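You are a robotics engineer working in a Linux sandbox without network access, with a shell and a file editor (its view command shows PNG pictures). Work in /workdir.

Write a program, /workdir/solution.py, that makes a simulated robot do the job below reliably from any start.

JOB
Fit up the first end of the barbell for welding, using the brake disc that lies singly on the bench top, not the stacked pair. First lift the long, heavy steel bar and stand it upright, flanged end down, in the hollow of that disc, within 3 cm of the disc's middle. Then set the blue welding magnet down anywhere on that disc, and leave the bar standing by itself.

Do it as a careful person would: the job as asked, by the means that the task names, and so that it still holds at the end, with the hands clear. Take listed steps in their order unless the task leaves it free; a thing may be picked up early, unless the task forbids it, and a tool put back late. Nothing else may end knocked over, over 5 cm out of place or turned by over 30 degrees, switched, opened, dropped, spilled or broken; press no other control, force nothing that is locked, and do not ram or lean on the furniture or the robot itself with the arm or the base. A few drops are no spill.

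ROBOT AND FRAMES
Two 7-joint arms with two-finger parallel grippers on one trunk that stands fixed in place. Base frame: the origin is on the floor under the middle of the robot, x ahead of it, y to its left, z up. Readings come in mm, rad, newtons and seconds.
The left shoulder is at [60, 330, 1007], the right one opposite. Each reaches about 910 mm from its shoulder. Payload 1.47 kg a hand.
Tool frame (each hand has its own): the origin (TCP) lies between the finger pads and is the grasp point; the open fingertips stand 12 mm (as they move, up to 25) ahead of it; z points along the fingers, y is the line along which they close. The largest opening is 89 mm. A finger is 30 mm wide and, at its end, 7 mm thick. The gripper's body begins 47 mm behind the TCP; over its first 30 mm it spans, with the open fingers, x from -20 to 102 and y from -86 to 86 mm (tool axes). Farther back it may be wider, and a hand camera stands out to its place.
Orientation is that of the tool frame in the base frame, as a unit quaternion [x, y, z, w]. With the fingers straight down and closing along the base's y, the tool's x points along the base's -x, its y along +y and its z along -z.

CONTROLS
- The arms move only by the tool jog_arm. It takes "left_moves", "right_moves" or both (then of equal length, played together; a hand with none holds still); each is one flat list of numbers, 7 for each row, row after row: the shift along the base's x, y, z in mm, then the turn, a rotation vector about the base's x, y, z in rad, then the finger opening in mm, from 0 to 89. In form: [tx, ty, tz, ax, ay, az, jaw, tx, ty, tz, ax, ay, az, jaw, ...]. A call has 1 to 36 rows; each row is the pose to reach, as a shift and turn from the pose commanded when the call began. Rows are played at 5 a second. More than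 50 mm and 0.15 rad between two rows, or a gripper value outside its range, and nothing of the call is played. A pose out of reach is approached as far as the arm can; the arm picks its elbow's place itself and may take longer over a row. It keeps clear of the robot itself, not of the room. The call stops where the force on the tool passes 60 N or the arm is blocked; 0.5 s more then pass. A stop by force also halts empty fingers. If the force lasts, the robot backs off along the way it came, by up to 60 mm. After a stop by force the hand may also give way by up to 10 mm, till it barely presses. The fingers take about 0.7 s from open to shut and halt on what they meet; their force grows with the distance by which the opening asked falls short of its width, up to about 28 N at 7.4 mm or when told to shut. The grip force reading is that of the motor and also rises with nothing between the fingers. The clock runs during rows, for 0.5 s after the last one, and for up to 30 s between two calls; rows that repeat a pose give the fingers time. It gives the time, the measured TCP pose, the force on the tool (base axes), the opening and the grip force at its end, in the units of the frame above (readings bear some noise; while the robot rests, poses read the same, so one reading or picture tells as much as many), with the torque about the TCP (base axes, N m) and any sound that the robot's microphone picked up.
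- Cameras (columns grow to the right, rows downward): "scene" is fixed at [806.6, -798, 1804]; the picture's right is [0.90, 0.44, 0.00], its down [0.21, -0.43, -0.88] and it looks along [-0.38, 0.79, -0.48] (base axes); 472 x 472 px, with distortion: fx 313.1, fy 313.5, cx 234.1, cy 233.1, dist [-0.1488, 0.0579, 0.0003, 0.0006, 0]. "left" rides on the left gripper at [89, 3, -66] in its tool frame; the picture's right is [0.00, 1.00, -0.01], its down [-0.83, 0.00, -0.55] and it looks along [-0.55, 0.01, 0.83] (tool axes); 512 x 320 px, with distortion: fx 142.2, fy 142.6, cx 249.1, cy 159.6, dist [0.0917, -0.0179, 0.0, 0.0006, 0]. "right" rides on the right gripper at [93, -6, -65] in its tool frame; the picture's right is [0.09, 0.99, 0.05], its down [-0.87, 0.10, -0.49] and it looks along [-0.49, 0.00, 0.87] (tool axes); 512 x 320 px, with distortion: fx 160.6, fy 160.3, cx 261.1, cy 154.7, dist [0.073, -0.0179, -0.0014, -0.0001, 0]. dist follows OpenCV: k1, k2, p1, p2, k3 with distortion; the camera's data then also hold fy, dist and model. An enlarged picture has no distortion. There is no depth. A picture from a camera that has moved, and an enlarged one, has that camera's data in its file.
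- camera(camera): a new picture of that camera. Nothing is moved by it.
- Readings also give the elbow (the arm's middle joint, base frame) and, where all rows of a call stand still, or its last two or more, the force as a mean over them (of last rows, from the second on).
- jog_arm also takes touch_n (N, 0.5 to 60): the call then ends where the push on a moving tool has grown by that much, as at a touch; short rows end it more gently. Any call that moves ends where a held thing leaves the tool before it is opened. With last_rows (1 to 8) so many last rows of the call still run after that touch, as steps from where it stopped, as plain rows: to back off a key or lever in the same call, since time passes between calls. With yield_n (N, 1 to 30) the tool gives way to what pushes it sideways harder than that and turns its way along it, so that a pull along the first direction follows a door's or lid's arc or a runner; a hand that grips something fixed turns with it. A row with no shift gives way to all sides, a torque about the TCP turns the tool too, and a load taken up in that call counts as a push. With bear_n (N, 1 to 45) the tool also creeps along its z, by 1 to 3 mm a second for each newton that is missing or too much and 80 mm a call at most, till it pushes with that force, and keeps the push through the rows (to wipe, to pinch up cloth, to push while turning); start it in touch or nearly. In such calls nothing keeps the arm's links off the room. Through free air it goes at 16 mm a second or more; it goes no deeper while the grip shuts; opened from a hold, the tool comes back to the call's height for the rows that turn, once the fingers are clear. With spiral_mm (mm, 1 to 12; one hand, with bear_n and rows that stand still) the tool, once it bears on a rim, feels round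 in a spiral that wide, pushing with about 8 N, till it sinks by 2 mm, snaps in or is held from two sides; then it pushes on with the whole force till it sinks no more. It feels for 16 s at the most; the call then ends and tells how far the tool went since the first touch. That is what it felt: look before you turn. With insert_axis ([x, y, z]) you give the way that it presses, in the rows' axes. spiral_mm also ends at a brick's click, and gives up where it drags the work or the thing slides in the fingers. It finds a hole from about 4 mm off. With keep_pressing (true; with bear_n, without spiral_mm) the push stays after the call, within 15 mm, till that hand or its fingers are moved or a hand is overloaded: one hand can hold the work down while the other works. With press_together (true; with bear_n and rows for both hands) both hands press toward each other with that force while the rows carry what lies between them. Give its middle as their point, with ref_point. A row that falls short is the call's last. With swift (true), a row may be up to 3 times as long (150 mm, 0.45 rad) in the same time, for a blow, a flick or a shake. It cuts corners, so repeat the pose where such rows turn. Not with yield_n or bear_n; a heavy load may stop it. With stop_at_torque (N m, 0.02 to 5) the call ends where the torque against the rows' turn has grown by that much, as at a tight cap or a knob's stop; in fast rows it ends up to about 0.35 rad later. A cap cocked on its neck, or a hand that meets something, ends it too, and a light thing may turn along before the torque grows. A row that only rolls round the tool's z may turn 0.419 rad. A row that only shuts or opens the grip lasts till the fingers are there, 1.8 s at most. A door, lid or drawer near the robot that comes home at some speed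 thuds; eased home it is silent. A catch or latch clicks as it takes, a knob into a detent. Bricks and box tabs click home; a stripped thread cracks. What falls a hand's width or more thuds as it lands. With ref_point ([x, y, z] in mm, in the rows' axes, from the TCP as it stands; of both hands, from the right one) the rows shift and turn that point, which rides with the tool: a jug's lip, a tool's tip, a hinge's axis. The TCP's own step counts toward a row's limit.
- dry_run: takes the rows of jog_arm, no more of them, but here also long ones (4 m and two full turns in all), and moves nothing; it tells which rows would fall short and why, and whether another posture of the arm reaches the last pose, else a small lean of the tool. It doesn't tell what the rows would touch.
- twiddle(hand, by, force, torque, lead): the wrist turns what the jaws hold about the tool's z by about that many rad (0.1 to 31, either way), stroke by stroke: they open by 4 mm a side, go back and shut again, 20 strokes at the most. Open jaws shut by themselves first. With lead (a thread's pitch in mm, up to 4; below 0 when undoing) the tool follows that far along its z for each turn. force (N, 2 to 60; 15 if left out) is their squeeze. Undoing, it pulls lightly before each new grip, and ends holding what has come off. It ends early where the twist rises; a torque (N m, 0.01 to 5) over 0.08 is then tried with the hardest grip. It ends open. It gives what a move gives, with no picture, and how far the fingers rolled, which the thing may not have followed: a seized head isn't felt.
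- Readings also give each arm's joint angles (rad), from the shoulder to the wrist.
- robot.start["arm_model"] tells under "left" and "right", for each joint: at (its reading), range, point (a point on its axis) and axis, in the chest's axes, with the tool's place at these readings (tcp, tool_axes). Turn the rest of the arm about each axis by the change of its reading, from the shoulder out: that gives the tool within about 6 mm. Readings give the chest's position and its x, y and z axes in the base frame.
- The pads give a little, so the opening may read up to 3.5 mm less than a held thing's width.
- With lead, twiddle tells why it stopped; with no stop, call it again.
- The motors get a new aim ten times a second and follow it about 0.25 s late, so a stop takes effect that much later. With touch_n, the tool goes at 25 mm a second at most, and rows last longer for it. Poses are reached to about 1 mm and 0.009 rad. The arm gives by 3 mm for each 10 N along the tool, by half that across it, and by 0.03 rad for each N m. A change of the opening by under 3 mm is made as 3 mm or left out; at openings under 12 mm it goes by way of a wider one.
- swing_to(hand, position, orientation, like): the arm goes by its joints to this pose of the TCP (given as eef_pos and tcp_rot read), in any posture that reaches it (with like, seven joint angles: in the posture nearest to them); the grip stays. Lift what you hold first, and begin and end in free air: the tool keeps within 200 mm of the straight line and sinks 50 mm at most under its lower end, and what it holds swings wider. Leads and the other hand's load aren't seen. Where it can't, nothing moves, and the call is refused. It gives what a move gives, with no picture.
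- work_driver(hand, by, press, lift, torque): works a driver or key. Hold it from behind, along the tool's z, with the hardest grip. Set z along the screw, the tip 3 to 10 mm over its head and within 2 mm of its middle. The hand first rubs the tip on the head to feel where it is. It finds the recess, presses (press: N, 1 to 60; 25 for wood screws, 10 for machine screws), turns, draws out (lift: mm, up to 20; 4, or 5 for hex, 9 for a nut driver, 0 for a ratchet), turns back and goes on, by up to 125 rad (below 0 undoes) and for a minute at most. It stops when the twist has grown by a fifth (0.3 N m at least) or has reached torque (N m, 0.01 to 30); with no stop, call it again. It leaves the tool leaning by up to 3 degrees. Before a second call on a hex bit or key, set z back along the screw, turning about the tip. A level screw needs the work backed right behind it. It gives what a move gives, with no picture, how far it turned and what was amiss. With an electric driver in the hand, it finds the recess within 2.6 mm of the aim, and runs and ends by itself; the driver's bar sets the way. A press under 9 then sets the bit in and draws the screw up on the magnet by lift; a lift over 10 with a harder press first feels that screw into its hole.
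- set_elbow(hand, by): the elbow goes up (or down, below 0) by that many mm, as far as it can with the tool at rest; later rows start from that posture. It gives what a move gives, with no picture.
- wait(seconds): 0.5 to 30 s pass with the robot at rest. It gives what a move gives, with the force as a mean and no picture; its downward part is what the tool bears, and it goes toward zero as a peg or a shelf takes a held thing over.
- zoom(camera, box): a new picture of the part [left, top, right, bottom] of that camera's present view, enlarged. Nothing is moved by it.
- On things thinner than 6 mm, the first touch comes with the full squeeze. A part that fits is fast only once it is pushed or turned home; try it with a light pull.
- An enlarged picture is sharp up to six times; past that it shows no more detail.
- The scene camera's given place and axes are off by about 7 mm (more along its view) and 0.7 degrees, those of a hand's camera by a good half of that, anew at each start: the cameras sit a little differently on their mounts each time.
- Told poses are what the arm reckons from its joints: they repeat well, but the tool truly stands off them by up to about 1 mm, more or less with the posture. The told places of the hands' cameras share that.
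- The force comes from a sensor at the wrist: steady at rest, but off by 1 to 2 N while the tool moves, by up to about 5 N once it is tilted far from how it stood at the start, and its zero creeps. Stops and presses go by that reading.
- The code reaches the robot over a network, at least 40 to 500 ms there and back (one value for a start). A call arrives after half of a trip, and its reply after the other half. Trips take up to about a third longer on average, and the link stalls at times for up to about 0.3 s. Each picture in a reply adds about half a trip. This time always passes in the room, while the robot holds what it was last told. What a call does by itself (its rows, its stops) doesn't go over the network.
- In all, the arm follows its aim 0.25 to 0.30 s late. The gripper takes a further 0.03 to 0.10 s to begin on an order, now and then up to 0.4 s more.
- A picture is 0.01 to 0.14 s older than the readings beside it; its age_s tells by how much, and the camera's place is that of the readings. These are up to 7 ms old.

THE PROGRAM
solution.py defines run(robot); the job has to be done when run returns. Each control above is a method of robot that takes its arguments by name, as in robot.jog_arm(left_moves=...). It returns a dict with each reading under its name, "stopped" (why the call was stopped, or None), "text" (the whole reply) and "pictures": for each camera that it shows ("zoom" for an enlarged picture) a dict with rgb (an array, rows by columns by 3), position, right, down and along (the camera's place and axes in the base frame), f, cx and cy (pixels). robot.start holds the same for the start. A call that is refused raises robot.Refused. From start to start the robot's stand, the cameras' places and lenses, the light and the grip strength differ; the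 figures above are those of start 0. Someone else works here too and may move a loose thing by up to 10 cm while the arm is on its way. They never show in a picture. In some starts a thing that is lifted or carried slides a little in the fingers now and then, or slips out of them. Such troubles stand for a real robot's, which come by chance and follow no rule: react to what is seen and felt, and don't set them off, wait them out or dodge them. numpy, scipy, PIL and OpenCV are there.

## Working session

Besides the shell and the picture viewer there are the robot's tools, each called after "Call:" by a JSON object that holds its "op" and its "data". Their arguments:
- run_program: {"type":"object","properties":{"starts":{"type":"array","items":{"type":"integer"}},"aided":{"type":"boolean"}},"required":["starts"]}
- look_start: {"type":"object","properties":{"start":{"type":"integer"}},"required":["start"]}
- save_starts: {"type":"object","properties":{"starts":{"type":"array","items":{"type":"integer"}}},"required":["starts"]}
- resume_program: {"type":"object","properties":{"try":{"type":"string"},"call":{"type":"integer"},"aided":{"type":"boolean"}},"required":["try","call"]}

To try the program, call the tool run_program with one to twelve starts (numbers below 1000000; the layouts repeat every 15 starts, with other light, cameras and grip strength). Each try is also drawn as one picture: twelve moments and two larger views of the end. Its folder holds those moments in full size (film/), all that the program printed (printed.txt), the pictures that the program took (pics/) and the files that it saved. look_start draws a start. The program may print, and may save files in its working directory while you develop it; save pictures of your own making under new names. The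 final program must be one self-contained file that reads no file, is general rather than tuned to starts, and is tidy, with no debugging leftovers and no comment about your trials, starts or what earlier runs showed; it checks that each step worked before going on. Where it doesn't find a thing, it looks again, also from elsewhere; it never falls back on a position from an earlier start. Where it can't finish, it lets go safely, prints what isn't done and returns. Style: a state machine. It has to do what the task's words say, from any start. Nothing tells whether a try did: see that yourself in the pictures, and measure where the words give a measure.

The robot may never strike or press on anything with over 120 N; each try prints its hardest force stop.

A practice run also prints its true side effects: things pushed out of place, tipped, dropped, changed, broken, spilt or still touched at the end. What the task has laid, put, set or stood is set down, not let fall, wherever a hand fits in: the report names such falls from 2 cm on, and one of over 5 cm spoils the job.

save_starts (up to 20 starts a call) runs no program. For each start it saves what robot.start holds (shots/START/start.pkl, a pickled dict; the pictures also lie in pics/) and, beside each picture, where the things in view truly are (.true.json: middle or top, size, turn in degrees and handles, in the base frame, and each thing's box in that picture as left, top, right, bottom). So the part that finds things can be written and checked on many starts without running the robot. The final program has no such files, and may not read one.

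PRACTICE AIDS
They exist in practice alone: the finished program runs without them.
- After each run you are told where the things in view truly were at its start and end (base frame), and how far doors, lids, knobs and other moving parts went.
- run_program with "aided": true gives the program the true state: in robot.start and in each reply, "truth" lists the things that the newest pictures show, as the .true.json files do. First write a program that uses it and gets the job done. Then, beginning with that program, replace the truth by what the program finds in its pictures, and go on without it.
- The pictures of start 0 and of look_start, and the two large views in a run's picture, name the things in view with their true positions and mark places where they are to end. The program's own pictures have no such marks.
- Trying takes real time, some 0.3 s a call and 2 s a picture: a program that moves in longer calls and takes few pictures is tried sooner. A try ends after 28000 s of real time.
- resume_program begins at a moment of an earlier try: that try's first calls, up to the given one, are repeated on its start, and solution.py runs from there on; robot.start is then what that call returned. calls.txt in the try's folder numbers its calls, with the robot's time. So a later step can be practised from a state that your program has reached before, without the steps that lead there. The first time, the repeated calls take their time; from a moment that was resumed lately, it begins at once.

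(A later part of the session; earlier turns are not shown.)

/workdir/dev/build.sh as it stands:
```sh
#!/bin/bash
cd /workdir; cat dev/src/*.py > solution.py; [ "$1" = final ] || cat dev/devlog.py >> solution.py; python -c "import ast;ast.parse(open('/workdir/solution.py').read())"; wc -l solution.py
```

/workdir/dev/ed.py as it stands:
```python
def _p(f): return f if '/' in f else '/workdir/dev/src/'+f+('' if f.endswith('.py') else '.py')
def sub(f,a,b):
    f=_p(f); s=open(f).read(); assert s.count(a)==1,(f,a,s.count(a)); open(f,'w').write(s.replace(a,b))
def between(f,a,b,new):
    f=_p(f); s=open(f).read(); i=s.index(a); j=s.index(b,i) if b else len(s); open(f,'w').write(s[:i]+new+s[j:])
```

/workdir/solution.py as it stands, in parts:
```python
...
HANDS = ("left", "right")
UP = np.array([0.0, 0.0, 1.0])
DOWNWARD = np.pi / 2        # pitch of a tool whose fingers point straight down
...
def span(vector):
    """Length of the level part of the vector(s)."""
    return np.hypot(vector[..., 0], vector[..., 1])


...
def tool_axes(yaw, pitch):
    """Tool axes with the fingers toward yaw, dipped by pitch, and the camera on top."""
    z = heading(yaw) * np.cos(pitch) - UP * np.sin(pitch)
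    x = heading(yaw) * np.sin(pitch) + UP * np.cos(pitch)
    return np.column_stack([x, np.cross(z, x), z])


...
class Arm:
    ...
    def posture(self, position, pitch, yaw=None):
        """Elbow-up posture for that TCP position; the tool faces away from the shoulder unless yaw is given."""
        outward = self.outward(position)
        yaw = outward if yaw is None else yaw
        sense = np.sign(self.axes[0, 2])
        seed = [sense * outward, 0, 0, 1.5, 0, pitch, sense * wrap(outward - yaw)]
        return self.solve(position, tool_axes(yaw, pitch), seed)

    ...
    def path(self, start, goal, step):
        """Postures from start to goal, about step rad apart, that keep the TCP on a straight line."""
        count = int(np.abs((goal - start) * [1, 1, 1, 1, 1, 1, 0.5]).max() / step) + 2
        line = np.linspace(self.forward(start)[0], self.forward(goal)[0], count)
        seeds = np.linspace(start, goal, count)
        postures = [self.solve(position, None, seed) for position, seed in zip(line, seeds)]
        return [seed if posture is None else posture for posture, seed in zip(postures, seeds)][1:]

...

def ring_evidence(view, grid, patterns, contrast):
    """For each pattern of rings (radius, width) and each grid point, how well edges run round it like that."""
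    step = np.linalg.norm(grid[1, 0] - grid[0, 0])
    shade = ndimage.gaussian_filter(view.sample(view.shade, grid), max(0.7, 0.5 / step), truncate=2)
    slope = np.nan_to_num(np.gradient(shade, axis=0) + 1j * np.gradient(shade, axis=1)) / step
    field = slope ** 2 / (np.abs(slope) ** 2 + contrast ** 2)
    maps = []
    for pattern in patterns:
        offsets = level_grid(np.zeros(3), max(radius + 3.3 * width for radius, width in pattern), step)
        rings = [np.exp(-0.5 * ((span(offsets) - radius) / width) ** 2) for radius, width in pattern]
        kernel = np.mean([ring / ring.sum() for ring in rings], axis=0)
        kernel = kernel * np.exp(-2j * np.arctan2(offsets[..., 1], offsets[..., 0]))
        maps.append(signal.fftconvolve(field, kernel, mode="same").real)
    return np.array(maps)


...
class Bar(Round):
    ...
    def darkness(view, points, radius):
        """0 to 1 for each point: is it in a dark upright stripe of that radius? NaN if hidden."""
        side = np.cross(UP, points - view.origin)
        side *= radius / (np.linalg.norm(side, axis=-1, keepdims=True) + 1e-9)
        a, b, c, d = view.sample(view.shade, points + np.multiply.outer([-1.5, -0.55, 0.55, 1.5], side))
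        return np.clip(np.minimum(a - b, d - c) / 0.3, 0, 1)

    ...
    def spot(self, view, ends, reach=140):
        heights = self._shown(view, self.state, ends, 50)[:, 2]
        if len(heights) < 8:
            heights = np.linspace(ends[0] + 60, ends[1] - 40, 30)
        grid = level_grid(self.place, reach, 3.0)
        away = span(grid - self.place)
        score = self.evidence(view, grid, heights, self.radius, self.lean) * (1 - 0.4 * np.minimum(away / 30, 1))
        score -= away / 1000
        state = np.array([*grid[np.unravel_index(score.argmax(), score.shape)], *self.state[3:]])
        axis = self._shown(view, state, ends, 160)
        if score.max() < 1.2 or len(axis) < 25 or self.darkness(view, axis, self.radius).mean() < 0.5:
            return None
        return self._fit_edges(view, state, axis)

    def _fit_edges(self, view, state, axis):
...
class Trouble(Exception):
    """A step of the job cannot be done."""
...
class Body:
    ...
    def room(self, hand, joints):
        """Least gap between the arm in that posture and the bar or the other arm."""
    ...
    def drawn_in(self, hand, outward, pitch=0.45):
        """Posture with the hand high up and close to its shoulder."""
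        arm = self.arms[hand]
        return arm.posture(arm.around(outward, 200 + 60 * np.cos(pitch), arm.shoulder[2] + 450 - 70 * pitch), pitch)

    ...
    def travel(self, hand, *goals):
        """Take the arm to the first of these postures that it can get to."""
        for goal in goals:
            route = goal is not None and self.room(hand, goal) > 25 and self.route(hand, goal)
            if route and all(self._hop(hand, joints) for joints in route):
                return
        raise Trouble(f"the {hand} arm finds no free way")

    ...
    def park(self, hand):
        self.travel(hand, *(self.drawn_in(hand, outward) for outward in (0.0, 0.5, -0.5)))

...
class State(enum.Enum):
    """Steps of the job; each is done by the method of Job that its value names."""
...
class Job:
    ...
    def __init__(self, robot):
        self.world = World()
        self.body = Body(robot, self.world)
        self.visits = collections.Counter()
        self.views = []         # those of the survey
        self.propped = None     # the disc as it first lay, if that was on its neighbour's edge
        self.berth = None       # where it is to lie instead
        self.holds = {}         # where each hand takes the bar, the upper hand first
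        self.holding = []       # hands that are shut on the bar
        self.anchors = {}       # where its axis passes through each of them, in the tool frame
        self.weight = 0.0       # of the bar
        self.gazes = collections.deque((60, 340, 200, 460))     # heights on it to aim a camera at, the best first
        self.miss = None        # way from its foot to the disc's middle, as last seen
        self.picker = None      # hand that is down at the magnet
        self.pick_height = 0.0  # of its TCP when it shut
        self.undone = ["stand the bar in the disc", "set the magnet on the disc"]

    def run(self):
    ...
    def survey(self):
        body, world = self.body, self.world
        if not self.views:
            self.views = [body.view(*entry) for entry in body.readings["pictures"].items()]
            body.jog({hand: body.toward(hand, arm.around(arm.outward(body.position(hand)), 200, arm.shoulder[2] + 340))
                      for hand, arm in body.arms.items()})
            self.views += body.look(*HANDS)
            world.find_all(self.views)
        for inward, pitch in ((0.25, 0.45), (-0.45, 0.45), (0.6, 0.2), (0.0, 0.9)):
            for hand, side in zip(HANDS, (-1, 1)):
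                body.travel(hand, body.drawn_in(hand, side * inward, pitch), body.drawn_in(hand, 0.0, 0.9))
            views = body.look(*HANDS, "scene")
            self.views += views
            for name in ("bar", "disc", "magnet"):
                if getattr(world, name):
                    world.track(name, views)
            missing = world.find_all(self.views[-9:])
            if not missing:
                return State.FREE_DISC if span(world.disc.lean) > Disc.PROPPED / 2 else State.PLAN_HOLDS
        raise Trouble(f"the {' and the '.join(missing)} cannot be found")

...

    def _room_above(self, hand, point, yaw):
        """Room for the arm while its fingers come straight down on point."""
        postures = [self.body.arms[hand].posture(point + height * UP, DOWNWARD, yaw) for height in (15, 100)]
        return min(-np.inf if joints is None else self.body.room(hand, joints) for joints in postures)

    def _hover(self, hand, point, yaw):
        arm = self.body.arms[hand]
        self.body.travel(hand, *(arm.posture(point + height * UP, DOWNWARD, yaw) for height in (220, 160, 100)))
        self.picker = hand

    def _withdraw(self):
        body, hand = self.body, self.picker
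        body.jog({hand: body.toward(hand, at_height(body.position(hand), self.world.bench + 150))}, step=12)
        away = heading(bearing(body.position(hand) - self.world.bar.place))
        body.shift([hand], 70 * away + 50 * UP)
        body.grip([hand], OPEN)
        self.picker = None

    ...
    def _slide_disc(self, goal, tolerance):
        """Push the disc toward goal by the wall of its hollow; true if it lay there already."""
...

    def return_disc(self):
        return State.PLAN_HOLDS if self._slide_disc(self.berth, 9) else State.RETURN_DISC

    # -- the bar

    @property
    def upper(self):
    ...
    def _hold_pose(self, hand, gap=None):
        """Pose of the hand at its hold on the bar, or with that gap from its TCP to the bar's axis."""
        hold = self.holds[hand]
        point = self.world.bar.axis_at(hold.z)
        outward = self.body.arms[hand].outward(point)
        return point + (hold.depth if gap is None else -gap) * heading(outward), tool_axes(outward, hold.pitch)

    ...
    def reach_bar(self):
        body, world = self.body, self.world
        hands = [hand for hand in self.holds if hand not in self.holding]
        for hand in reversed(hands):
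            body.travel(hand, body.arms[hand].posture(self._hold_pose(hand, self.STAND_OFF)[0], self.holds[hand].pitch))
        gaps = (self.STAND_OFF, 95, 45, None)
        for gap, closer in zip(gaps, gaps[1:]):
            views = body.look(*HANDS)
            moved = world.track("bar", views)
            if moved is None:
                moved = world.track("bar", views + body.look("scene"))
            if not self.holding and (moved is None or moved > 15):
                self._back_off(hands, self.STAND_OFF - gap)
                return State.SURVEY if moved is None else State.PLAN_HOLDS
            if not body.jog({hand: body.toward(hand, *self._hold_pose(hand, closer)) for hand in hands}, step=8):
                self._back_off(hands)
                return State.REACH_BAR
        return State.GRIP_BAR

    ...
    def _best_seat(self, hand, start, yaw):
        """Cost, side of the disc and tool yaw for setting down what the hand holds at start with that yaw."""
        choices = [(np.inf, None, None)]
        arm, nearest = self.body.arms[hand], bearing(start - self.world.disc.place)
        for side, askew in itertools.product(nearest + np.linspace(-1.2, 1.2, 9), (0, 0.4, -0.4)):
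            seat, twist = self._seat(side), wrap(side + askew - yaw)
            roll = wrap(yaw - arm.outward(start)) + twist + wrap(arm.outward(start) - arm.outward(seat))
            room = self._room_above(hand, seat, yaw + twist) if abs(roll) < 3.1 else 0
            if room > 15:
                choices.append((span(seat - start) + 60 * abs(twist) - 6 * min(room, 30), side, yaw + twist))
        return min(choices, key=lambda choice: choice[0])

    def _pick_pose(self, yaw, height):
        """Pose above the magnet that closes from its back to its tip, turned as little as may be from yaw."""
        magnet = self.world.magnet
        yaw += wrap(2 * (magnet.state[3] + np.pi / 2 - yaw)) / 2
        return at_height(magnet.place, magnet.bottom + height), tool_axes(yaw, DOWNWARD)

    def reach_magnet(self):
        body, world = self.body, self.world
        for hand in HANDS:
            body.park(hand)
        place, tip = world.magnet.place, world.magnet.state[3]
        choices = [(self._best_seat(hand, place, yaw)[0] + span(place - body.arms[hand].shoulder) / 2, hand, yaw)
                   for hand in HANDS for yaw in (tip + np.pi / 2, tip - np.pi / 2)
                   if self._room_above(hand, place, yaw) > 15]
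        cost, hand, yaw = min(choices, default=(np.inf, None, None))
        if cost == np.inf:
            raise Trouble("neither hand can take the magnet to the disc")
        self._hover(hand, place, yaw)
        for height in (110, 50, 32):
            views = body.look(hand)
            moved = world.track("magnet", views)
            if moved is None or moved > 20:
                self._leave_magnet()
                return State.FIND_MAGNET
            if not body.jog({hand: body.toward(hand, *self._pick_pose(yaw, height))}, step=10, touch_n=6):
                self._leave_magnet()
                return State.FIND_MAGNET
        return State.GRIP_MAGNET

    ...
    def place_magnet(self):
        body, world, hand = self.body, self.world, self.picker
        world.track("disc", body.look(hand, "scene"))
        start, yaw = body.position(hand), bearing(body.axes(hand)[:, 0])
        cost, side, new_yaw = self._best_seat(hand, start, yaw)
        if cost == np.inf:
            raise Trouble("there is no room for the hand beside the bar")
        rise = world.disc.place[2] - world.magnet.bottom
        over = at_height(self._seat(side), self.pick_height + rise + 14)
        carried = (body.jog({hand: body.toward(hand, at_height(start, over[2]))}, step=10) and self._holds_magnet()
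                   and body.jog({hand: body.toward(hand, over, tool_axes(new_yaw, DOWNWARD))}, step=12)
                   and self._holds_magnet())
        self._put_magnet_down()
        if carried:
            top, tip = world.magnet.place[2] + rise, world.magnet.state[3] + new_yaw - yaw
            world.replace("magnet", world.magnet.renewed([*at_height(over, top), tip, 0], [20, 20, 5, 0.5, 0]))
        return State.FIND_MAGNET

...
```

```bash
cd /workdir && cp -r dev/src dev/src_v5 && python - <<'E'
import sys; sys.path.insert(0,'dev')
from ed import *
# partial sightings
sub('30_things','''def ring_evidence(''','''def best_run(values):
    """The slice of the values that has the greatest sum."""
    total = np.cumsum(np.append(0, values))
    end = np.argmax(total - np.minimum.accumulate(total))
    return slice(np.argmin(total[:end + 1]), end)


def ring_evidence(''')
sub('30_things','''        if score.max() < 1.2 or len(axis) < 25 or self.darkness(view, axis, self.radius).mean() < 0.5:
            return None
        return self._fit_edges(view, state, axis)
''','''        darkness = self.darkness(view, axis, self.radius)
        if score.max() >= 1.2 and len(axis) >= 25 and darkness.mean() >= 0.5:
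            return self._fit_edges(view, state, axis)
        part = axis[best_run(darkness - 0.55)]      # the rest may lie in front of something dark
        return self._fit_edges(view, state, part) if len(part) >= 30 and span(state - self.state) < 15 else None
''')
# postures
sub('60_job','''                body.travel(hand, body.drawn_in(hand, side * inward, pitch), body.drawn_in(hand, 0.0, 0.9))
''','''                body.travel(hand, *(body.drawn_in(hand, side * (inward + more), pitch) for more in (0, 0.5, -0.5)),
                            body.drawn_in(hand, 0.0, 0.9))
''')
sub('60_job','''            body.travel(hand, body.arms[hand].posture(self._hold_pose(hand, self.STAND_OFF)[0], self.holds[hand].pitch))
''','''            body.travel(hand, *(body.arms[hand].posture(self._hold_pose(hand, gap)[0], self.holds[hand].pitch)
                                for gap in (self.STAND_OFF, 125, 95)))
''')
# slanted pick
between('60_job','    def _room_above(','    def _withdraw','''    def _room_above(self, hand, point, yaw):
        """Room for the arm while its fingers come down on point."""
        postures = [self.body.arms[hand].posture(point + height * UP, self.pick_pitch, yaw) for height in (15, 100)]
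        return min(-np.inf if joints is None else self.body.room(hand, joints) for joints in postures)

    def _hover(self, hand, point, yaw):
        arm = self.body.arms[hand]
        self.body.travel(hand, *(arm.posture(point + height * UP, self.pick_pitch, yaw) for height in (220, 160, 100)))
        self.picker = hand

''')
sub('60_job','''        self.pick_height = 0.0  # of its TCP when it shut
''','''        self.pick_height = 0.0  # of its TCP when it shut
        self.pick_pitch = DOWNWARD
''')
sub('60_job','''        for side, askew in itertools.product(nearest + np.linspace(-1.2, 1.2, 9), (0, 0.4, -0.4)):
''','''        skews = (0, 0.4, -0.4) if self.pick_pitch == DOWNWARD else (0.8, -0.8, 1.4, -1.4, 2.0, -2.0)
        for side, askew in itertools.product(nearest + np.linspace(-1.2, 1.2, 9), skews):
''')
sub('60_job','''magnet.bottom + height), tool_axes(yaw, DOWNWARD)''','''magnet.bottom + height), tool_axes(yaw, self.pick_pitch)''')
between('60_job','    def reach_magnet(self):','        for height in (110, 50, 32):','''    def _plan_pick(self):
        """Hand and tool yaw for taking the magnet: from straight above if that is in reach, else at a slant."""
        place, tip = self.world.magnet.place, self.world.magnet.state[3]
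        for slant in (0.0, 0.25, 0.5):
            self.pick_pitch = DOWNWARD - slant
            choices = [(self._best_seat(hand, place, yaw)[0] + span(place - arm.shoulder) / 2, hand, yaw)
                       for hand, arm in self.body.arms.items() for yaw in (tip + np.pi / 2, tip - np.pi / 2)
                       if self._room_above(hand, place, yaw) > 15]
            if choices and min(choices)[0] < np.inf:
                return min(choices)[1:]
        raise Trouble("neither hand can take the magnet to the disc")

    def reach_magnet(self):
        body, world = self.body, self.world
        for hand in HANDS:
            body.park(hand)
        hand, yaw = self._plan_pick()
        self._hover(hand, world.magnet.place, yaw)
''')
sub('60_job','tool_axes(new_yaw, DOWNWARD))}','tool_axes(new_yaw, self.pick_pitch))}')
sub('60_job','''    def return_disc(self):
        return State.PLAN_HOLDS if self._slide_disc(self.berth, 9) else State.RETURN_DISC
''','''    def return_disc(self):
        if not self._slide_disc(self.berth, 9):
            return State.RETURN_DISC
        print("The disc lay propped on another one: both have been shifted, so that it lies level.")
        return State.PLAN_HOLDS
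''')
E
bash dev/build.sh final; awk 'length>120' solution.py; time python dev/t_reach.py 15
```

```text
1606 solution.py
1 3 0 ['ready: the left arm finds no free way bar[-91.   3.] disc[-91.   3.]']
1 11 0 ['ready: the left arm finds no free way bar[-86.  -1.] disc[-86.  -1.]']
2 11 2 ['back: put left bar[-41. -43.] disc[-41. -43.]']
5 5 1 ['standoff: the right arm finds no free way bar[86.  7.] disc[86.  7.]']
12 4 1 ['MAG neither hand can take the magnet to the disc [ 78. -47.]']
14 10 1 ['MAG neither hand can take the magnet to the disc [ 84. -21.]']
210 fail 6 onehand Counter({12: 15, 14: 15, 11: 8, 4: 1, 5: 1}) Counter({1.57: 204, 1.07: 6})
real	1m9.190s
user	1m58.042s
sys	0m0.160s
```

```bash
cd /workdir && ls dev dev/src && wc -l dev/src/* && cat dev/build.sh && diff -r dev/src_v5 dev/src | head -400
```

```text
dev:
a.png
base.py
build.sh
devlog.py
e1.py
e10.py
e11.py
e12.py
e13.py
e14.py
e2.py
e3.py
e4.py
e5.py
e6.py
e7.py
e8.py
e9.py
ed.py
exp.py
kin.py
lg.sh
lib.py
m0.png
m1.png
mont.py
pm.py
rig.py
show.py
sol_018.py
sol_final_049.py
src
src_v1
src_v2
src_v3
src_v4
src_v5
t_bar.py
t_g.py
t_mag.py
t_mask.py
t_plan.py
t_reach.py
t_run.py
t_seat.py
t_start.py
t_tab.py
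t_tilt.py
tab.py
tab2.py

dev/src:
10_geometry.py
20_view.py
30_things.py
40_world.py
50_body.py
60_job.py
  152 dev/src/10_geometry.py
  112 dev/src/20_view.py
  334 dev/src/30_things.py
  193 dev/src/40_world.py
  170 dev/src/50_body.py
  645 dev/src/60_job.py
 1606 total
#!/bin/bash
cd /workdir; cat dev/src/*.py > solution.py; [ "$1" = final ] || cat dev/devlog.py >> solution.py; python -c "import ast;ast.parse(open('/workdir/solution.py').read())"; wc -l solution.py
diff -r dev/src_v5/30_things.py dev/src/30_things.py
50a51,57
> def best_run(values):
>     """The slice of the values that has the greatest sum."""
>     total = np.cumsum(np.append(0, values))
>     end = np.argmax(total - np.minimum.accumulate(total))
>     return slice(np.argmin(total[:end + 1]), end)
> 
> 
299,301c306,310
<         if score.max() < 1.2 or len(axis) < 25 or self.darkness(view, axis, self.radius).mean() < 0.5:
<             return None
<         return self._fit_edges(view, state, axis)
---
>         darkness = self.darkness(view, axis, self.radius)
>         if score.max() >= 1.2 and len(axis) >= 25 and darkness.mean() >= 0.5:
>             return self._fit_edges(view, state, axis)
>         part = axis[best_run(darkness - 0.55)]      # the rest may lie in front of something dark
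>         return self._fit_edges(view, state, part) if len(part) >= 30 and span(state - self.state) < 15 else None
diff -r dev/src_v5/60_job.py dev/src/60_job.py
56a57
>         self.pick_pitch = DOWNWARD
95c96,97
<                 body.travel(hand, body.drawn_in(hand, side * inward, pitch), body.drawn_in(hand, 0.0, 0.9))
---
>                 body.travel(hand, *(body.drawn_in(hand, side * (inward + more), pitch) for more in (0, 0.5, -0.5)),
>                             body.drawn_in(hand, 0.0, 0.9))
124,125c126,127
<         """Room for the arm while its fingers come straight down on point."""
<         postures = [self.body.arms[hand].posture(point + height * UP, DOWNWARD, yaw) for height in (15, 100)]
---
>         """Room for the arm while its fingers come down on point."""
>         postures = [self.body.arms[hand].posture(point + height * UP, self.pick_pitch, yaw) for height in (15, 100)]
130c132
<         self.body.travel(hand, *(arm.posture(point + height * UP, DOWNWARD, yaw) for height in (220, 160, 100)))
---
>         self.body.travel(hand, *(arm.posture(point + height * UP, self.pick_pitch, yaw) for height in (220, 160, 100)))
208c210,213
<         return State.PLAN_HOLDS if self._slide_disc(self.berth, 9) else State.RETURN_DISC
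---
>         if not self._slide_disc(self.berth, 9):
>             return State.RETURN_DISC
>         print("The disc lay propped on another one: both have been shifted, so that it lies level.")
>         return State.PLAN_HOLDS
289c294,295
<             body.travel(hand, body.arms[hand].posture(self._hold_pose(hand, self.STAND_OFF)[0], self.holds[hand].pitch))
---
>             body.travel(hand, *(body.arms[hand].posture(self._hold_pose(hand, gap)[0], self.holds[hand].pitch)
>                                 for gap in (self.STAND_OFF, 125, 95)))
530c536,537
<         for side, askew in itertools.product(nearest + np.linspace(-1.2, 1.2, 9), (0, 0.4, -0.4)):
---
>         skews = (0, 0.4, -0.4) if self.pick_pitch == DOWNWARD else (0.8, -0.8, 1.4, -1.4, 2.0, -2.0)
>         for side, askew in itertools.product(nearest + np.linspace(-1.2, 1.2, 9), skews):
542c549,561
<         return at_height(magnet.place, magnet.bottom + height), tool_axes(yaw, DOWNWARD)
---
>         return at_height(magnet.place, magnet.bottom + height), tool_axes(yaw, self.pick_pitch)
> 
>     def _plan_pick(self):
>         """Hand and tool yaw for taking the magnet: from straight above if that is in reach, else at a slant."""
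>         place, tip = self.world.magnet.place, self.world.magnet.state[3]
>         for slant in (0.0, 0.25, 0.5):
>             self.pick_pitch = DOWNWARD - slant
>             choices = [(self._best_seat(hand, place, yaw)[0] + span(place - arm.shoulder) / 2, hand, yaw)
>                        for hand, arm in self.body.arms.items() for yaw in (tip + np.pi / 2, tip - np.pi / 2)
>                        if self._room_above(hand, place, yaw) > 15]
>             if choices and min(choices)[0] < np.inf:
>                 return min(choices)[1:]
>         raise Trouble("neither hand can take the magnet to the disc")
548,555c567,568
<         place, tip = world.magnet.place, world.magnet.state[3]
<         choices = [(self._best_seat(hand, place, yaw)[0] + span(place - body.arms[hand].shoulder) / 2, hand, yaw)
<                    for hand in HANDS for yaw in (tip + np.pi / 2, tip - np.pi / 2)
<                    if self._room_above(hand, place, yaw) > 15]
<         cost, hand, yaw = min(choices, default=(np.inf, None, None))
<         if cost == np.inf:
<             raise Trouble("neither hand can take the magnet to the disc")
<         self._hover(hand, place, yaw)
---
>         hand, yaw = self._plan_pick()
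>         self._hover(hand, world.magnet.place, yaw)
599c612
<                    and body.jog({hand: body.toward(hand, over, tool_axes(new_yaw, DOWNWARD))}, step=12)
---
>                    and body.jog({hand: body.toward(hand, over, tool_axes(new_yaw, self.pick_pitch))}, step=12)
```

```bash
cd /workdir && cat dev/src/60_job*
```

```text
# ------------------------------------------------------------------ the job

class State(enum.Enum):
    """Steps of the job; each is done by the method of Job that its value names."""

    SURVEY = "survey"
    FREE_DISC = "free_disc"
    MAKE_ROOM = "make_room"
    RETURN_DISC = "return_disc"
    PLAN_HOLDS = "plan_holds"
    REACH_BAR = "reach_bar"
    GRIP_BAR = "grip_bar"
    LIFT_BAR = "lift_bar"
    CARRY_BAR = "carry_bar"
    LOWER_BAR = "lower_bar"
    PLUMB_BAR = "plumb_bar"
    CHECK_SEAT = "check_seat"
    CENTRE_BAR = "centre_bar"
    RELEASE_BAR = "release_bar"
    FIND_MAGNET = "find_magnet"
    REACH_MAGNET = "reach_magnet"
    GRIP_MAGNET = "grip_magnet"
    PLACE_MAGNET = "place_magnet"
    INSPECT = "inspect"
    DONE = None


Hold = collections.namedtuple("Hold", "z pitch depth")     # depth: how far the TCP lies past the bar's axis


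class Job:
    VISITS = 16         # to one state, before the job is given up
    STAND_OFF = 160     # distance from the bar at which a hand begins and ends its straight approach
    CLEARANCE = 35      # of the carried bar's foot above the disc's rim
    PLUMB = 0.005       # lean in rad up to which the bar counts as upright
    ROCK = 0.03         # lean at which it stands on one point of its flange's edge
    CENTRED = 1.5       # distance from the disc's middle up to which the flange bears all round the disc's bore
    TOLERANCE = 30      # the same, as the job allows it

    def __init__(self, robot):
        self.world = World()
        self.body = Body(robot, self.world)
        self.visits = collections.Counter()
        self.views = []         # those of the survey
        self.propped = None     # the disc as it first lay, if that was on its neighbour's edge
        self.berth = None       # where it is to lie instead
        self.holds = {}         # where each hand takes the bar, the upper hand first
        self.holding = []       # hands that are shut on the bar
        self.anchors = {}       # where its axis passes through each of them, in the tool frame
        self.weight = 0.0       # of the bar
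        self.gazes = collections.deque((60, 340, 200, 460))     # heights on it to aim a camera at, the best first
        self.miss = None        # way from its foot to the disc's middle, as last seen
        self.picker = None      # hand that is down at the magnet
        self.pick_height = 0.0  # of its TCP when it shut
        self.pick_pitch = DOWNWARD
        self.undone = ["stand the bar in the disc", "set the magnet on the disc"]

    def run(self):
        state = State.SURVEY
        try:
            while state is not State.DONE:
                self.visits[state] += 1
                if self.visits[state] > self.VISITS:
                    raise Trouble(f"step {state.name} keeps failing")
                state = getattr(self, state.value)()
        except (Trouble, self.body.robot.Refused) as trouble:
            print(f"Stopped, as {trouble}. Not done: {'; '.join(self.undone) or 'the last check'}.")
            self.let_go()

    def let_go(self):
        """Put down whatever is held."""
        try:
            if self.holding:
                self.lower_bar()
                self.plumb_bar()
                self.release_bar()
            if self.picker:
                self._put_magnet_down()
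        except (Trouble, self.body.robot.Refused) as trouble:
            print(f"The hands stay where they are, as {trouble}.")

    # -- looking round

    def survey(self):
        body, world = self.body, self.world
        if not self.views:
            self.views = [body.view(*entry) for entry in body.readings["pictures"].items()]
            body.jog({hand: body.toward(hand, arm.around(arm.outward(body.position(hand)), 200, arm.shoulder[2] + 340))
                      for hand, arm in body.arms.items()})
            self.views += body.look(*HANDS)
            world.find_all(self.views)
        for inward, pitch in ((0.25, 0.45), (-0.45, 0.45), (0.6, 0.2), (0.0, 0.9)):
            for hand, side in zip(HANDS, (-1, 1)):
                body.travel(hand, *(body.drawn_in(hand, side * (inward + more), pitch) for more in (0, 0.5, -0.5)),
                            body.drawn_in(hand, 0.0, 0.9))
            views = body.look(*HANDS, "scene")
            self.views += views
            for name in ("bar", "disc", "magnet"):
                if getattr(world, name):
                    world.track(name, views)
            missing = world.find_all(self.views[-9:])
            if not missing:
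                return State.FREE_DISC if span(world.disc.lean) > Disc.PROPPED / 2 else State.PLAN_HOLDS
        raise Trouble(f"the {' and the '.join(missing)} cannot be found")

    def _search(self, name, place, find):
        """What find makes of new views, taken from ever more sides of place till it finds something."""
        body = self.body
        views = body.look(*HANDS, "scene")
        found = find(views)
        for hand in sorted(HANDS, key=lambda hand: span(place - body.arms[hand].shoulder)):
            if not found:
                body.park(other(hand))
                body.watch(hand, place)
                views += body.look(*HANDS, "scene")
                found = find(views)
        if not found:
            raise Trouble(f"the {name} cannot be found")
        return found

    # -- a hand that points down

    def _room_above(self, hand, point, yaw):
        """Room for the arm while its fingers come down on point."""
        postures = [self.body.arms[hand].posture(point + height * UP, self.pick_pitch, yaw) for height in (15, 100)]
        return min(-np.inf if joints is None else self.body.room(hand, joints) for joints in postures)

    def _hover(self, hand, point, yaw):
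        arm = self.body.arms[hand]
        self.body.travel(hand, *(arm.posture(point + height * UP, self.pick_pitch, yaw) for height in (220, 160, 100)))
        self.picker = hand

    def _withdraw(self):
        body, hand = self.body, self.picker
        body.jog({hand: body.toward(hand, at_height(body.position(hand), self.world.bench + 150))}, step=12)
        away = heading(bearing(body.position(hand) - self.world.bar.place))
        body.shift([hand], 70 * away + 50 * UP)
        body.grip([hand], OPEN)
        self.picker = None

    # -- a disc that is propped on its neighbour's edge, so that nothing could stand in it

    def _push(self, hand, ahead, distance):
        """Push what the fingers touch by that distance, however much the arm gives; then take the load off."""
        body = self.body
        contact, sent, gone = body.position(hand), 0.0, 0.0
        while gone < distance - 2 and sent < gone + 35 and np.linalg.norm(body.force(hand)) < 45:
            stride = min(distance - gone, 6)
            if not body.shift([hand], stride * ahead, step=2):
                break
            sent, gone = sent + stride, (body.position(hand) - contact) @ ahead
        body.shift([hand], (gone - sent - 6) * ahead, step=4)

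    def _shove(self, start, slack, way):
        """Put shut fingers down at start, tips foremost, feel for what lies about slack ahead and push it by way."""
        body, ahead, rake = self.body, heading(bearing(way)), 0.17
        start = at_height(start, self.world.bench + 20)
        wrist_end = start + way + (slack - 250 * rake) * ahead
        room, hand, yaw = max((min(self._room_above(hand, point, yaw) for point in (start, wrist_end)), hand, yaw)
                              for hand in HANDS for yaw in bearing(way) + np.array([-0.5, 0.5]) * np.pi)
        if room < 25:
            raise Trouble("neither hand can level the disc")
        self._hover(hand, start, yaw)
        body.grip([hand], 0)
        axes = turn(rake * np.cross(ahead, UP)) @ tool_axes(yaw, DOWNWARD)
        body.jog({hand: body.toward(hand, start + 90 * UP, axes)}, step=15)
        body.shift([hand], -105 * UP, step=2.5, touch_n=4)
        if body.position(hand)[2] < start[2] + 35:
            body.shift([hand], 6 * UP, step=4)
            body.tare([hand])
            body.shift([hand], (slack + 20) * ahead, step=2, touch_n=4)
            self._push(hand, ahead, span(way))
        self._withdraw()
        body.park(hand)

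    def _disc_near(self, place):
        return self._search("disc", place, lambda views: self.world.find_disc(views, place, 100))

    def _slide_disc(self, goal, tolerance):
        """Push the disc toward goal by the wall of its hollow; true if it lay there already."""
        disc = self.world.disc
        way = at_height(goal - disc.place, 0)
        if span(way) > tolerance:
            self._shove(disc.place + 0.2 * disc.radius * heading(bearing(way)), 35, way)
            self.world.replace("disc", self._disc_near(disc.place + way / 2))
        return span(way) <= tolerance

    def free_disc(self):
        """Draw the disc off its neighbour, till the fingers fit between the two."""
        first = self.propped = self.propped or self.world.disc
        goal = first.place + 0.8 * first.radius * heading(bearing(first.lean))
        return State.MAKE_ROOM if self._slide_disc(goal, 18) else State.FREE_DISC

    def make_room(self):
        """Push the neighbour off by its share of their overlap, so that both can end near where they lay."""
        first = self.propped
        neighbour = self._disc_near(first.place - 1.8 * first.radius * heading(bearing(first.lean)))
        apart, needed = heading(bearing(neighbour.place - first.place)), self.world.disc.radius + neighbour.radius
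        if self.berth is None:
            self.berth = first.place - 0.4 * (needed - span(neighbour.place - first.place)) * apart
        lack = needed - span(neighbour.place - self.berth)
        if lack < 3:
            return State.RETURN_DISC
        self._shove((self.world.disc.place + neighbour.place) / 2 + 2 * apart, 12, (lack + 2) * apart)
        return State.MAKE_ROOM

    def return_disc(self):
        if not self._slide_disc(self.berth, 9):
            return State.RETURN_DISC
        print("The disc lay propped on another one: both have been shifted, so that it lies level.")
        return State.PLAN_HOLDS

    # -- the bar

    @property
    def upper(self):
        return next(iter(self.holds))

    def _lift(self):
        return self.world.disc.place[2] - self.world.bench + self.CLEARANCE

    def _overlap(self):
        """How far the bar's flange comes over or under the disc's outer edge, with a margin."""
        return (1 + Disc.FLANGE) * self.world.disc.radius + 6 - span(self.world.off_centre())

    def _anchor(self):
        for hand in self.holding:
            tcp = self.body.position(hand)
            self.anchors[hand] = (self.world.bar.axis_at(tcp[2]) - tcp) @ self.body.axes(hand)

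    def _felt(self):
        """Way from the held bar's foot to the disc's middle, and its lean, as the hands' places tell them."""
        top, *low = (self.body.position(hand) + self.body.axes(hand) @ self.anchors[hand] for hand in self.holding)
        axis = top - low[0] if low else UP
        foot = cut_plane(top, axis, self.world.bench * UP)
        return at_height(self.world.disc.place - foot, 0), at_height(axis, 0) / axis[2]

    def _gauge(self, views, doubt):
        """Measure the bar's axis, wherever it passes between the upper hand's fingers; true if that worked."""
        tcp, ahead = self.body.position(self.upper), self.body.ahead(self.upper)
        depths = sorted((-13, -2, 9, 20, 30), key=lambda depth: abs(depth - self.holds[self.upper].depth))
        return any(self.world.gauge_bar(views, tcp - depth * ahead, doubt) for depth in depths)

    def plan_holds(self):
        """Choose where to take the bar.

        Two hands pinch it with their pads, as near level as may be. Where only one can reach, it
        wraps its fingers round the bar, against the palm, so that the bar cannot swivel.
        """
        body, world = self.body, self.world
        pitches = np.linspace(0, -0.5, 21)
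        floors, tops = {}, {}
        for hand, arm in body.arms.items():
            near, far = sorted(span(thing.place - arm.shoulder) for thing in (world.bar, world.disc))
            floors[hand] = max(arm.heights(near - self.STAND_OFF, 0.0)[0], world.bench + 340)
            tops[hand] = np.array([arm.heights(far, pitch)[1] for pitch in pitches]) - self._lift() - 20
        lower, upper = sorted(HANDS, key=lambda hand: floors[hand] + max(tops[hand]))
        world.measure_bar(self.views)
        high = min(max(tops[upper]), floors[lower] + 260, world.bench + world.bar_length - 120)
        low = min(tops[lower][0], floors[lower], high - 210)
        alone = min(floors[upper] + 80, tops[upper][0] - 30)
        if low > world.bench + 200:
            pitch = pitches[np.argmax(tops[upper] >= high)]
            self.holds = {upper: Hold(high, pitch, -3), lower: Hold(low, 0.0, -3)}
        elif alone > world.bench + 250:
            if len(self.holds) != 1:
                print(f"The {lower} hand cannot reach: the {upper} one bears the bar alone, over its rated payload.")
            self.holds = {upper: Hold(alone, 0.0, PALM - world.bar.radius - 4)}
        else:
            raise Trouble("the bar or the disc is out of reach")

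        body.watch(lower, world.disc.place)
        views = body.look(lower, "scene")
        moved = [world.track(name, views) or 0 for name in ("disc", "bar")]
        world.track("magnet", views)
        return State.PLAN_HOLDS if max(moved) > 20 else State.REACH_BAR

    def _hold_pose(self, hand, gap=None):
        """Pose of the hand at its hold on the bar, or with that gap from its TCP to the bar's axis."""
        hold = self.holds[hand]
        point = self.world.bar.axis_at(hold.z)
        outward = self.body.arms[hand].outward(point)
        return point + (hold.depth if gap is None else -gap) * heading(outward), tool_axes(outward, hold.pitch)

    def _back_off(self, hands, distance=STAND_OFF):
        self.body.jog({hand: np.append(-distance * self.body.ahead(hand), np.zeros(3)) for hand in hands}, step=15)

    def reach_bar(self):
        body, world = self.body, self.world
        hands = [hand for hand in self.holds if hand not in self.holding]
        for hand in reversed(hands):
            body.travel(hand, *(body.arms[hand].posture(self._hold_pose(hand, gap)[0], self.holds[hand].pitch)
                                for gap in (self.STAND_OFF, 125, 95)))
        gaps = (self.STAND_OFF, 95, 45, None)
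        for gap, closer in zip(gaps, gaps[1:]):
            views = body.look(*HANDS)
            moved = world.track("bar", views)
            if moved is None:
                moved = world.track("bar", views + body.look("scene"))
            if not self.holding and (moved is None or moved > 15):
                self._back_off(hands, self.STAND_OFF - gap)
                return State.SURVEY if moved is None else State.PLAN_HOLDS
            if not body.jog({hand: body.toward(hand, *self._hold_pose(hand, closer)) for hand in hands}, step=8):
< truncated lines 306-345 >
        way = world.off_centre()
        on_disc = span(way) < world.disc.radius + 6
        self._renew_upper_hold()
        self._anchor()
        world.bar_raised, self.weight = self._lift(), 0.0
        ease = 8 + 8 / len(self.holding)
        body.shift(self.holding, ease * UP, step=3, pause=2)
        if self._hangs() and not on_disc and self._overlap() > 0:
            body.shift(self.holding, -(self._overlap() + 15) * way / span(way), step=3)
        lifted = body.shift(self.holding, ((self.CLEARANCE if on_disc else self._lift()) - 12) * UP, step=6, pause=3)
        return State.CARRY_BAR if self._hangs() and lifted else State.LOWER_BAR

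    def _carry_moves(self, shift, tilt=0 * UP):
        """Moves that shift and tilt the bar, turn it along with the arms and even out their loads."""
        body, hands = self.body, self.holding
        pivot, share = body.position(self.upper), body.load(*hands) / len(hands)
        yaw = np.mean([wrap(body.arms[hand].outward(pivot + shift) - body.arms[hand].outward(pivot)) for hand in hands])
        shifts = {hand: shift + np.cross(tilt, body.position(hand) - pivot) + 0.12 * (share - body.load(hand)) * UP
                  for hand in hands}
        return {hand: np.append(shifts[hand], tilt + yaw * UP) for hand in hands}

    def _take_aim(self):
        """Look at the disc again and at whether the hanging bar has shifted in the hands; set it plumb."""
        body, world = self.body, self.world
        views = body.look(*HANDS, "scene")
        world.track("disc", views)
        if len(self.holding) > 1 and self._gauge(views, Bar.HELD) and span(world.off_centre() - self._felt()[0]) > 8:
            self._anchor()
        lean = self._felt()[1]
        if span(lean) > self.PLUMB:
            body.jog(self._carry_moves(0 * UP, np.cross(lean, UP)), step=1, pause=3)

    def _caught(self, ahead):
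        """Whether a lasting moment on the hands tells that something holds the foot back."""
        body = self.body
        for seconds in (0.5, 0.7, 0.9, 0.6):
            pivot = body.position(self.upper) + body.axes(self.upper) @ self.anchors[self.upper]
            moment = sum(body.torque(hand) + np.cross(body.position(hand) - pivot, body.force(hand)) / 1000
                         for hand in self.holding)
            if moment @ np.cross(UP, ahead) < 0.25 + 0.25 * len(self.holding):
                return False
            body.rest(seconds)
        return True

    def carry_bar(self):
        """Take the bar over the disc's middle; if it slides till its foot meets something, stop early."""
        body = self.body
        stride, touch = (60, 6) if len(self.holding) > 1 else (20, 30)
        for short in (60, 0):
            self._take_aim()
            for count in range(40):
                way = self._felt()[0]
                if span(way) < short + 6 / len(self.holding):
                    break
                if count == 0 and not body.reaches(self._carry_moves(way)):
                    return State.LOWER_BAR
                ahead = way / span(way)
                moves = self._carry_moves(ahead * min(stride, span(way) - short))
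                if not body.jog(moves, step=5, pause=3, touch_n=touch):
                    body.rest()
                if not self._hangs():
                    return State.LOWER_BAR
                if self._caught(ahead):
                    body.jog(self._carry_moves(-30 * ahead), step=5, pause=3)
                    return State.LOWER_BAR
        return State.LOWER_BAR

    def lower_bar(self):
        """Set the foot down on whatever is under it."""
        body, touched = self.body, False
        for _ in range(40):
            above = body.position(self.upper)[2] - self.holds[self.upper].z
            if body.load(*self.holding) < 3.5:
                self.world.bar_raised = 0.0
                return State.PLUMB_BAR
            if above < -80:
                break
            if touched or not self._hangs():
                touched = not body.jog(self._carry_moves(-1.3 * UP), pause=3)
            else:
                depth, step = (above - 18, 4) if above > 25 else (30, 1.5)
                touched = not body.jog(self._carry_moves(-depth * UP), step=step, touch_n=6)
                body.rest()
        raise Trouble("the bar finds no footing")

    def _sight_bar(self):
        """Measure the held bar's axis, aiming the free hand's camera at a part that stands out; the views used."""
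        body, world = self.body, self.world
        for _ in range(len(self.gazes)):
            body.watch(other(self.upper), world.bar.axis_at(world.bench + self.gazes[0]))
            views = body.look(*HANDS, "scene")
            if self._gauge(views, Bar.HELD):
                return views
            self.gazes.rotate(-1)
        raise Trouble("the held bar cannot be made out")

    def plumb_bar(self):
        """With the upper hand alone on the bar, look at how it stands and bring its top over its foot."""
        body, world, upper = self.body, self.world, self.upper
        if len(self.holding) > 1:
            body.grip([other(upper)], OPEN)
            self.holding = [upper]
            self._back_off([other(upper)])
        world.replace("bar", world.bar.renewed([*body.position(upper), 0, 0, 0], Bar.HELD))
        world.track("disc", self._sight_bar())
        for attempt in range(7):
            if span(world.bar.lean) < self.PLUMB * (1 + attempt / 4):
                return State.CHECK_SEAT
            body.pivot(upper, world.bar.axis_at(world.bench), np.cross(world.bar.lean, UP))
            body.rest()
            self.lower_bar()
            self._sight_bar()
        raise Trouble("the bar cannot be set plumb")

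    def check_seat(self):
        """Look closely at where the foot stands and decide how to go on."""
        body, world = self.body, self.world
        if self._overlap() < 0:
            return State.RELEASE_BAR
        if span(world.off_centre()) > (Disc.FLOOR - Disc.FLANGE) * world.disc.radius:
            return State.REACH_BAR if len(self.holds) > 1 else State.LIFT_BAR
        outline = np.vstack([Disc.circle(world.disc.state, 0.9, 16, depth) for depth in (0, 45)])
        self.miss = world.off_centre([body.close_up(view, outline) for view in body.look(other(self.upper), "scene")])
        centred = span(self.miss) < self.CENTRED * 1.3 ** self.visits[State.CENTRE_BAR]
        return State.RELEASE_BAR if centred else State.CENTRE_BAR

    def centre_bar(self):
        """Walk the standing bar to the middle in two steps: rock it onto its flange's edge, turn it, rock it back."""
        world, miss = self.world, self.miss
        foot, flange = world.bar.axis_at(world.bench), Disc.FLANGE * world.disc.radius
        for side, start in ((1, foot), (-1, foot + miss / 2)):
            aside = side * np.cross(UP, miss) / span(miss)
            tilt, twist = self.ROCK * np.cross(UP, aside), side * span(miss) / (2 * flange) * UP
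            for rotation in (tilt, twist, -turn(twist) @ tilt):
                if not self.body.pivot(self.upper, start + flange * aside, rotation):
                    return State.LOWER_BAR
        return State.LOWER_BAR

    def _unhand(self):
        """Open the upper hand. A palm that lay on the bar leaves it by the shoulder's turn alone, with no jerk."""
        body, upper = self.body, self.upper
        wrapped, ahead = self.holds[upper].depth > 0, body.ahead(upper)
        if wrapped:
            body.shift([upper], -2.5 * ahead, step=1)
        body.grip([upper], 2 * self.world.bar.radius + 12, pause=5)
        body.grip([upper], OPEN, pause=5)
        if wrapped:
            body.pivot(upper, body.arms[upper].shoulder, 0.07 * np.cross(ahead, UP))

    def release_bar(self):
        """Let go, and see that the bar stands while the fingers can still catch it."""
        body, world, upper = self.body, self.world, self.upper
        self._unhand()
        seen = self._gauge(body.look(*HANDS, "scene"), Bar.LEANING)
        if not seen or span(world.bar.lean) > 5 * self.PLUMB:
            body.grip([upper], 0)
            if body.width(upper) > world.bar.radius:
                return State.PLUMB_BAR
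            self.holding = []
            raise Trouble("the bar did not stay standing")
        self.holding = []
        self._back_off([upper])
        body.park(upper)
        if span(world.off_centre()) > self.TOLERANCE - 5:
            return State.PLAN_HOLDS
        self.undone = self.undone[-1:]
        return State.FIND_MAGNET

    # -- the magnet

    def _magnet_on_disc(self):
        magnet, disc = self.world.magnet, self.world.disc
        return span(magnet.place - disc.place) < disc.radius and abs(magnet.bottom - disc.place[2]) < 20

    def find_magnet(self):
        """Find the magnet again, wherever it has got to."""
        world = self.world
        self._search("magnet", world.magnet.place,
                     lambda views: world.track("magnet", views, reach=40) is not None or world.find_magnet(views))
        return State.INSPECT if self._magnet_on_disc() else State.REACH_MAGNET

    def _seat(self, side):
        """Middle of the disc's flat ring on that side."""
        disc = self.world.disc
        return disc.place + heading(side) * disc.radius * (1 + Disc.HOLLOW) / 2

    def _best_seat(self, hand, start, yaw):
        """Cost, side of the disc and tool yaw for setting down what the hand holds at start with that yaw."""
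        choices = [(np.inf, None, None)]
        arm, nearest = self.body.arms[hand], bearing(start - self.world.disc.place)
        skews = (0, 0.4, -0.4) if self.pick_pitch == DOWNWARD else (0.8, -0.8, 1.4, -1.4, 2.0, -2.0)
        for side, askew in itertools.product(nearest + np.linspace(-1.2, 1.2, 9), skews):
            seat, twist = self._seat(side), wrap(side + askew - yaw)
            roll = wrap(yaw - arm.outward(start)) + twist + wrap(arm.outward(start) - arm.outward(seat))
            room = self._room_above(hand, seat, yaw + twist) if abs(roll) < 3.1 else 0
            if room > 15:
                choices.append((span(seat - start) + 60 * abs(twist) - 6 * min(room, 30), side, yaw + twist))
        return min(choices, key=lambda choice: choice[0])

    def _pick_pose(self, yaw, height):
        """Pose above the magnet that closes from its back to its tip, turned as little as may be from yaw."""
        magnet = self.world.magnet
        yaw += wrap(2 * (magnet.state[3] + np.pi / 2 - yaw)) / 2
        return at_height(magnet.place, magnet.bottom + height), tool_axes(yaw, self.pick_pitch)

    def _plan_pick(self):
        """Hand and tool yaw for taking the magnet: from straight above if that is in reach, else at a slant."""
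        place, tip = self.world.magnet.place, self.world.magnet.state[3]
        for slant in (0.0, 0.25, 0.5):
            self.pick_pitch = DOWNWARD - slant
            choices = [(self._best_seat(hand, place, yaw)[0] + span(place - arm.shoulder) / 2, hand, yaw)
                       for hand, arm in self.body.arms.items() for yaw in (tip + np.pi / 2, tip - np.pi / 2)
                       if self._room_above(hand, place, yaw) > 15]
            if choices and min(choices)[0] < np.inf:
                return min(choices)[1:]
        raise Trouble("neither hand can take the magnet to the disc")

    def reach_magnet(self):
        body, world = self.body, self.world
        for hand in HANDS:
            body.park(hand)
        hand, yaw = self._plan_pick()
        self._hover(hand, world.magnet.place, yaw)
        for height in (110, 50, 32):
            views = body.look(hand)
            moved = world.track("magnet", views)
            if moved is None or moved > 20:
                self._leave_magnet()
                return State.FIND_MAGNET
            if not body.jog({hand: body.toward(hand, *self._pick_pose(yaw, height))}, step=10, touch_n=6):
                self._leave_magnet()
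                return State.FIND_MAGNET
        return State.GRIP_MAGNET

    def _leave_magnet(self):
        self.body.grip([self.picker], OPEN)
        self._withdraw()

    def _holds_magnet(self):
        return abs(self.body.width(self.picker) - self.world.magnet.state[4]) < 9

    def grip_magnet(self):
        """Touch the bench beside the magnet, rise by what the fingers lengthen as they shut, and shut them."""
        body, hand = self.body, self.picker
        touched = not body.shift([hand], -36 * UP, step=2, touch_n=4)
        if touched and body.position(hand)[2] < self.world.magnet.bottom + 22:
            body.shift([hand], 10 * UP, step=5)
            self.pick_height = body.position(hand)[2]
            body.tare([hand])
            body.grip([hand], 0, pause=1)
            body.shift([hand], 10 * UP, step=3, pause=3)
            if self._holds_magnet():
                return State.PLACE_MAGNET
        self._leave_magnet()
        return State.FIND_MAGNET

    def place_magnet(self):
        body, world, hand = self.body, self.world, self.picker
        world.track("disc", body.look(hand, "scene"))
        start, yaw = body.position(hand), bearing(body.axes(hand)[:, 0])
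        cost, side, new_yaw = self._best_seat(hand, start, yaw)
        if cost == np.inf:
            raise Trouble("there is no room for the hand beside the bar")
        rise = world.disc.place[2] - world.magnet.bottom
        over = at_height(self._seat(side), self.pick_height + rise + 14)
        carried = (body.jog({hand: body.toward(hand, at_height(start, over[2]))}, step=10) and self._holds_magnet()
                   and body.jog({hand: body.toward(hand, over, tool_axes(new_yaw, self.pick_pitch))}, step=12)
                   and self._holds_magnet())
        self._put_magnet_down()
        if carried:
            top, tip = world.magnet.place[2] + rise, world.magnet.state[3] + new_yaw - yaw
            world.replace("magnet", world.magnet.renewed([*at_height(over, top), tip, 0], [20, 20, 5, 0.5, 0]))
        return State.FIND_MAGNET

    def _put_magnet_down(self):
        """Lower the magnet till it touches, let go and lift the hand."""
        if self._holds_magnet():
            self.body.shift([self.picker], -90 * UP, step=1.2, touch_n=3)
        self._leave_magnet()

    # -- the result

    def inspect(self):
        body, world = self.body, self.world
        self.undone = []
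        for hand in HANDS:
            body.park(hand)
        views = body.look(*HANDS, "scene")
        world.track("disc", views)
        standing = world.track("bar", views) is not None and span(world.bar.lean) < 5 * self.PLUMB
        miss = span(world.off_centre())
        if not standing or miss > self.TOLERANCE:
            self.undone = ["leave the bar standing in the disc"]
            raise Trouble("the bar is no longer seen in its place")
        print(f"Done: the bar stands {miss:.0f} mm from the disc's middle, the magnet lies on the disc.")
        return State.DONE


def run(robot):
    Job(robot).run()
```

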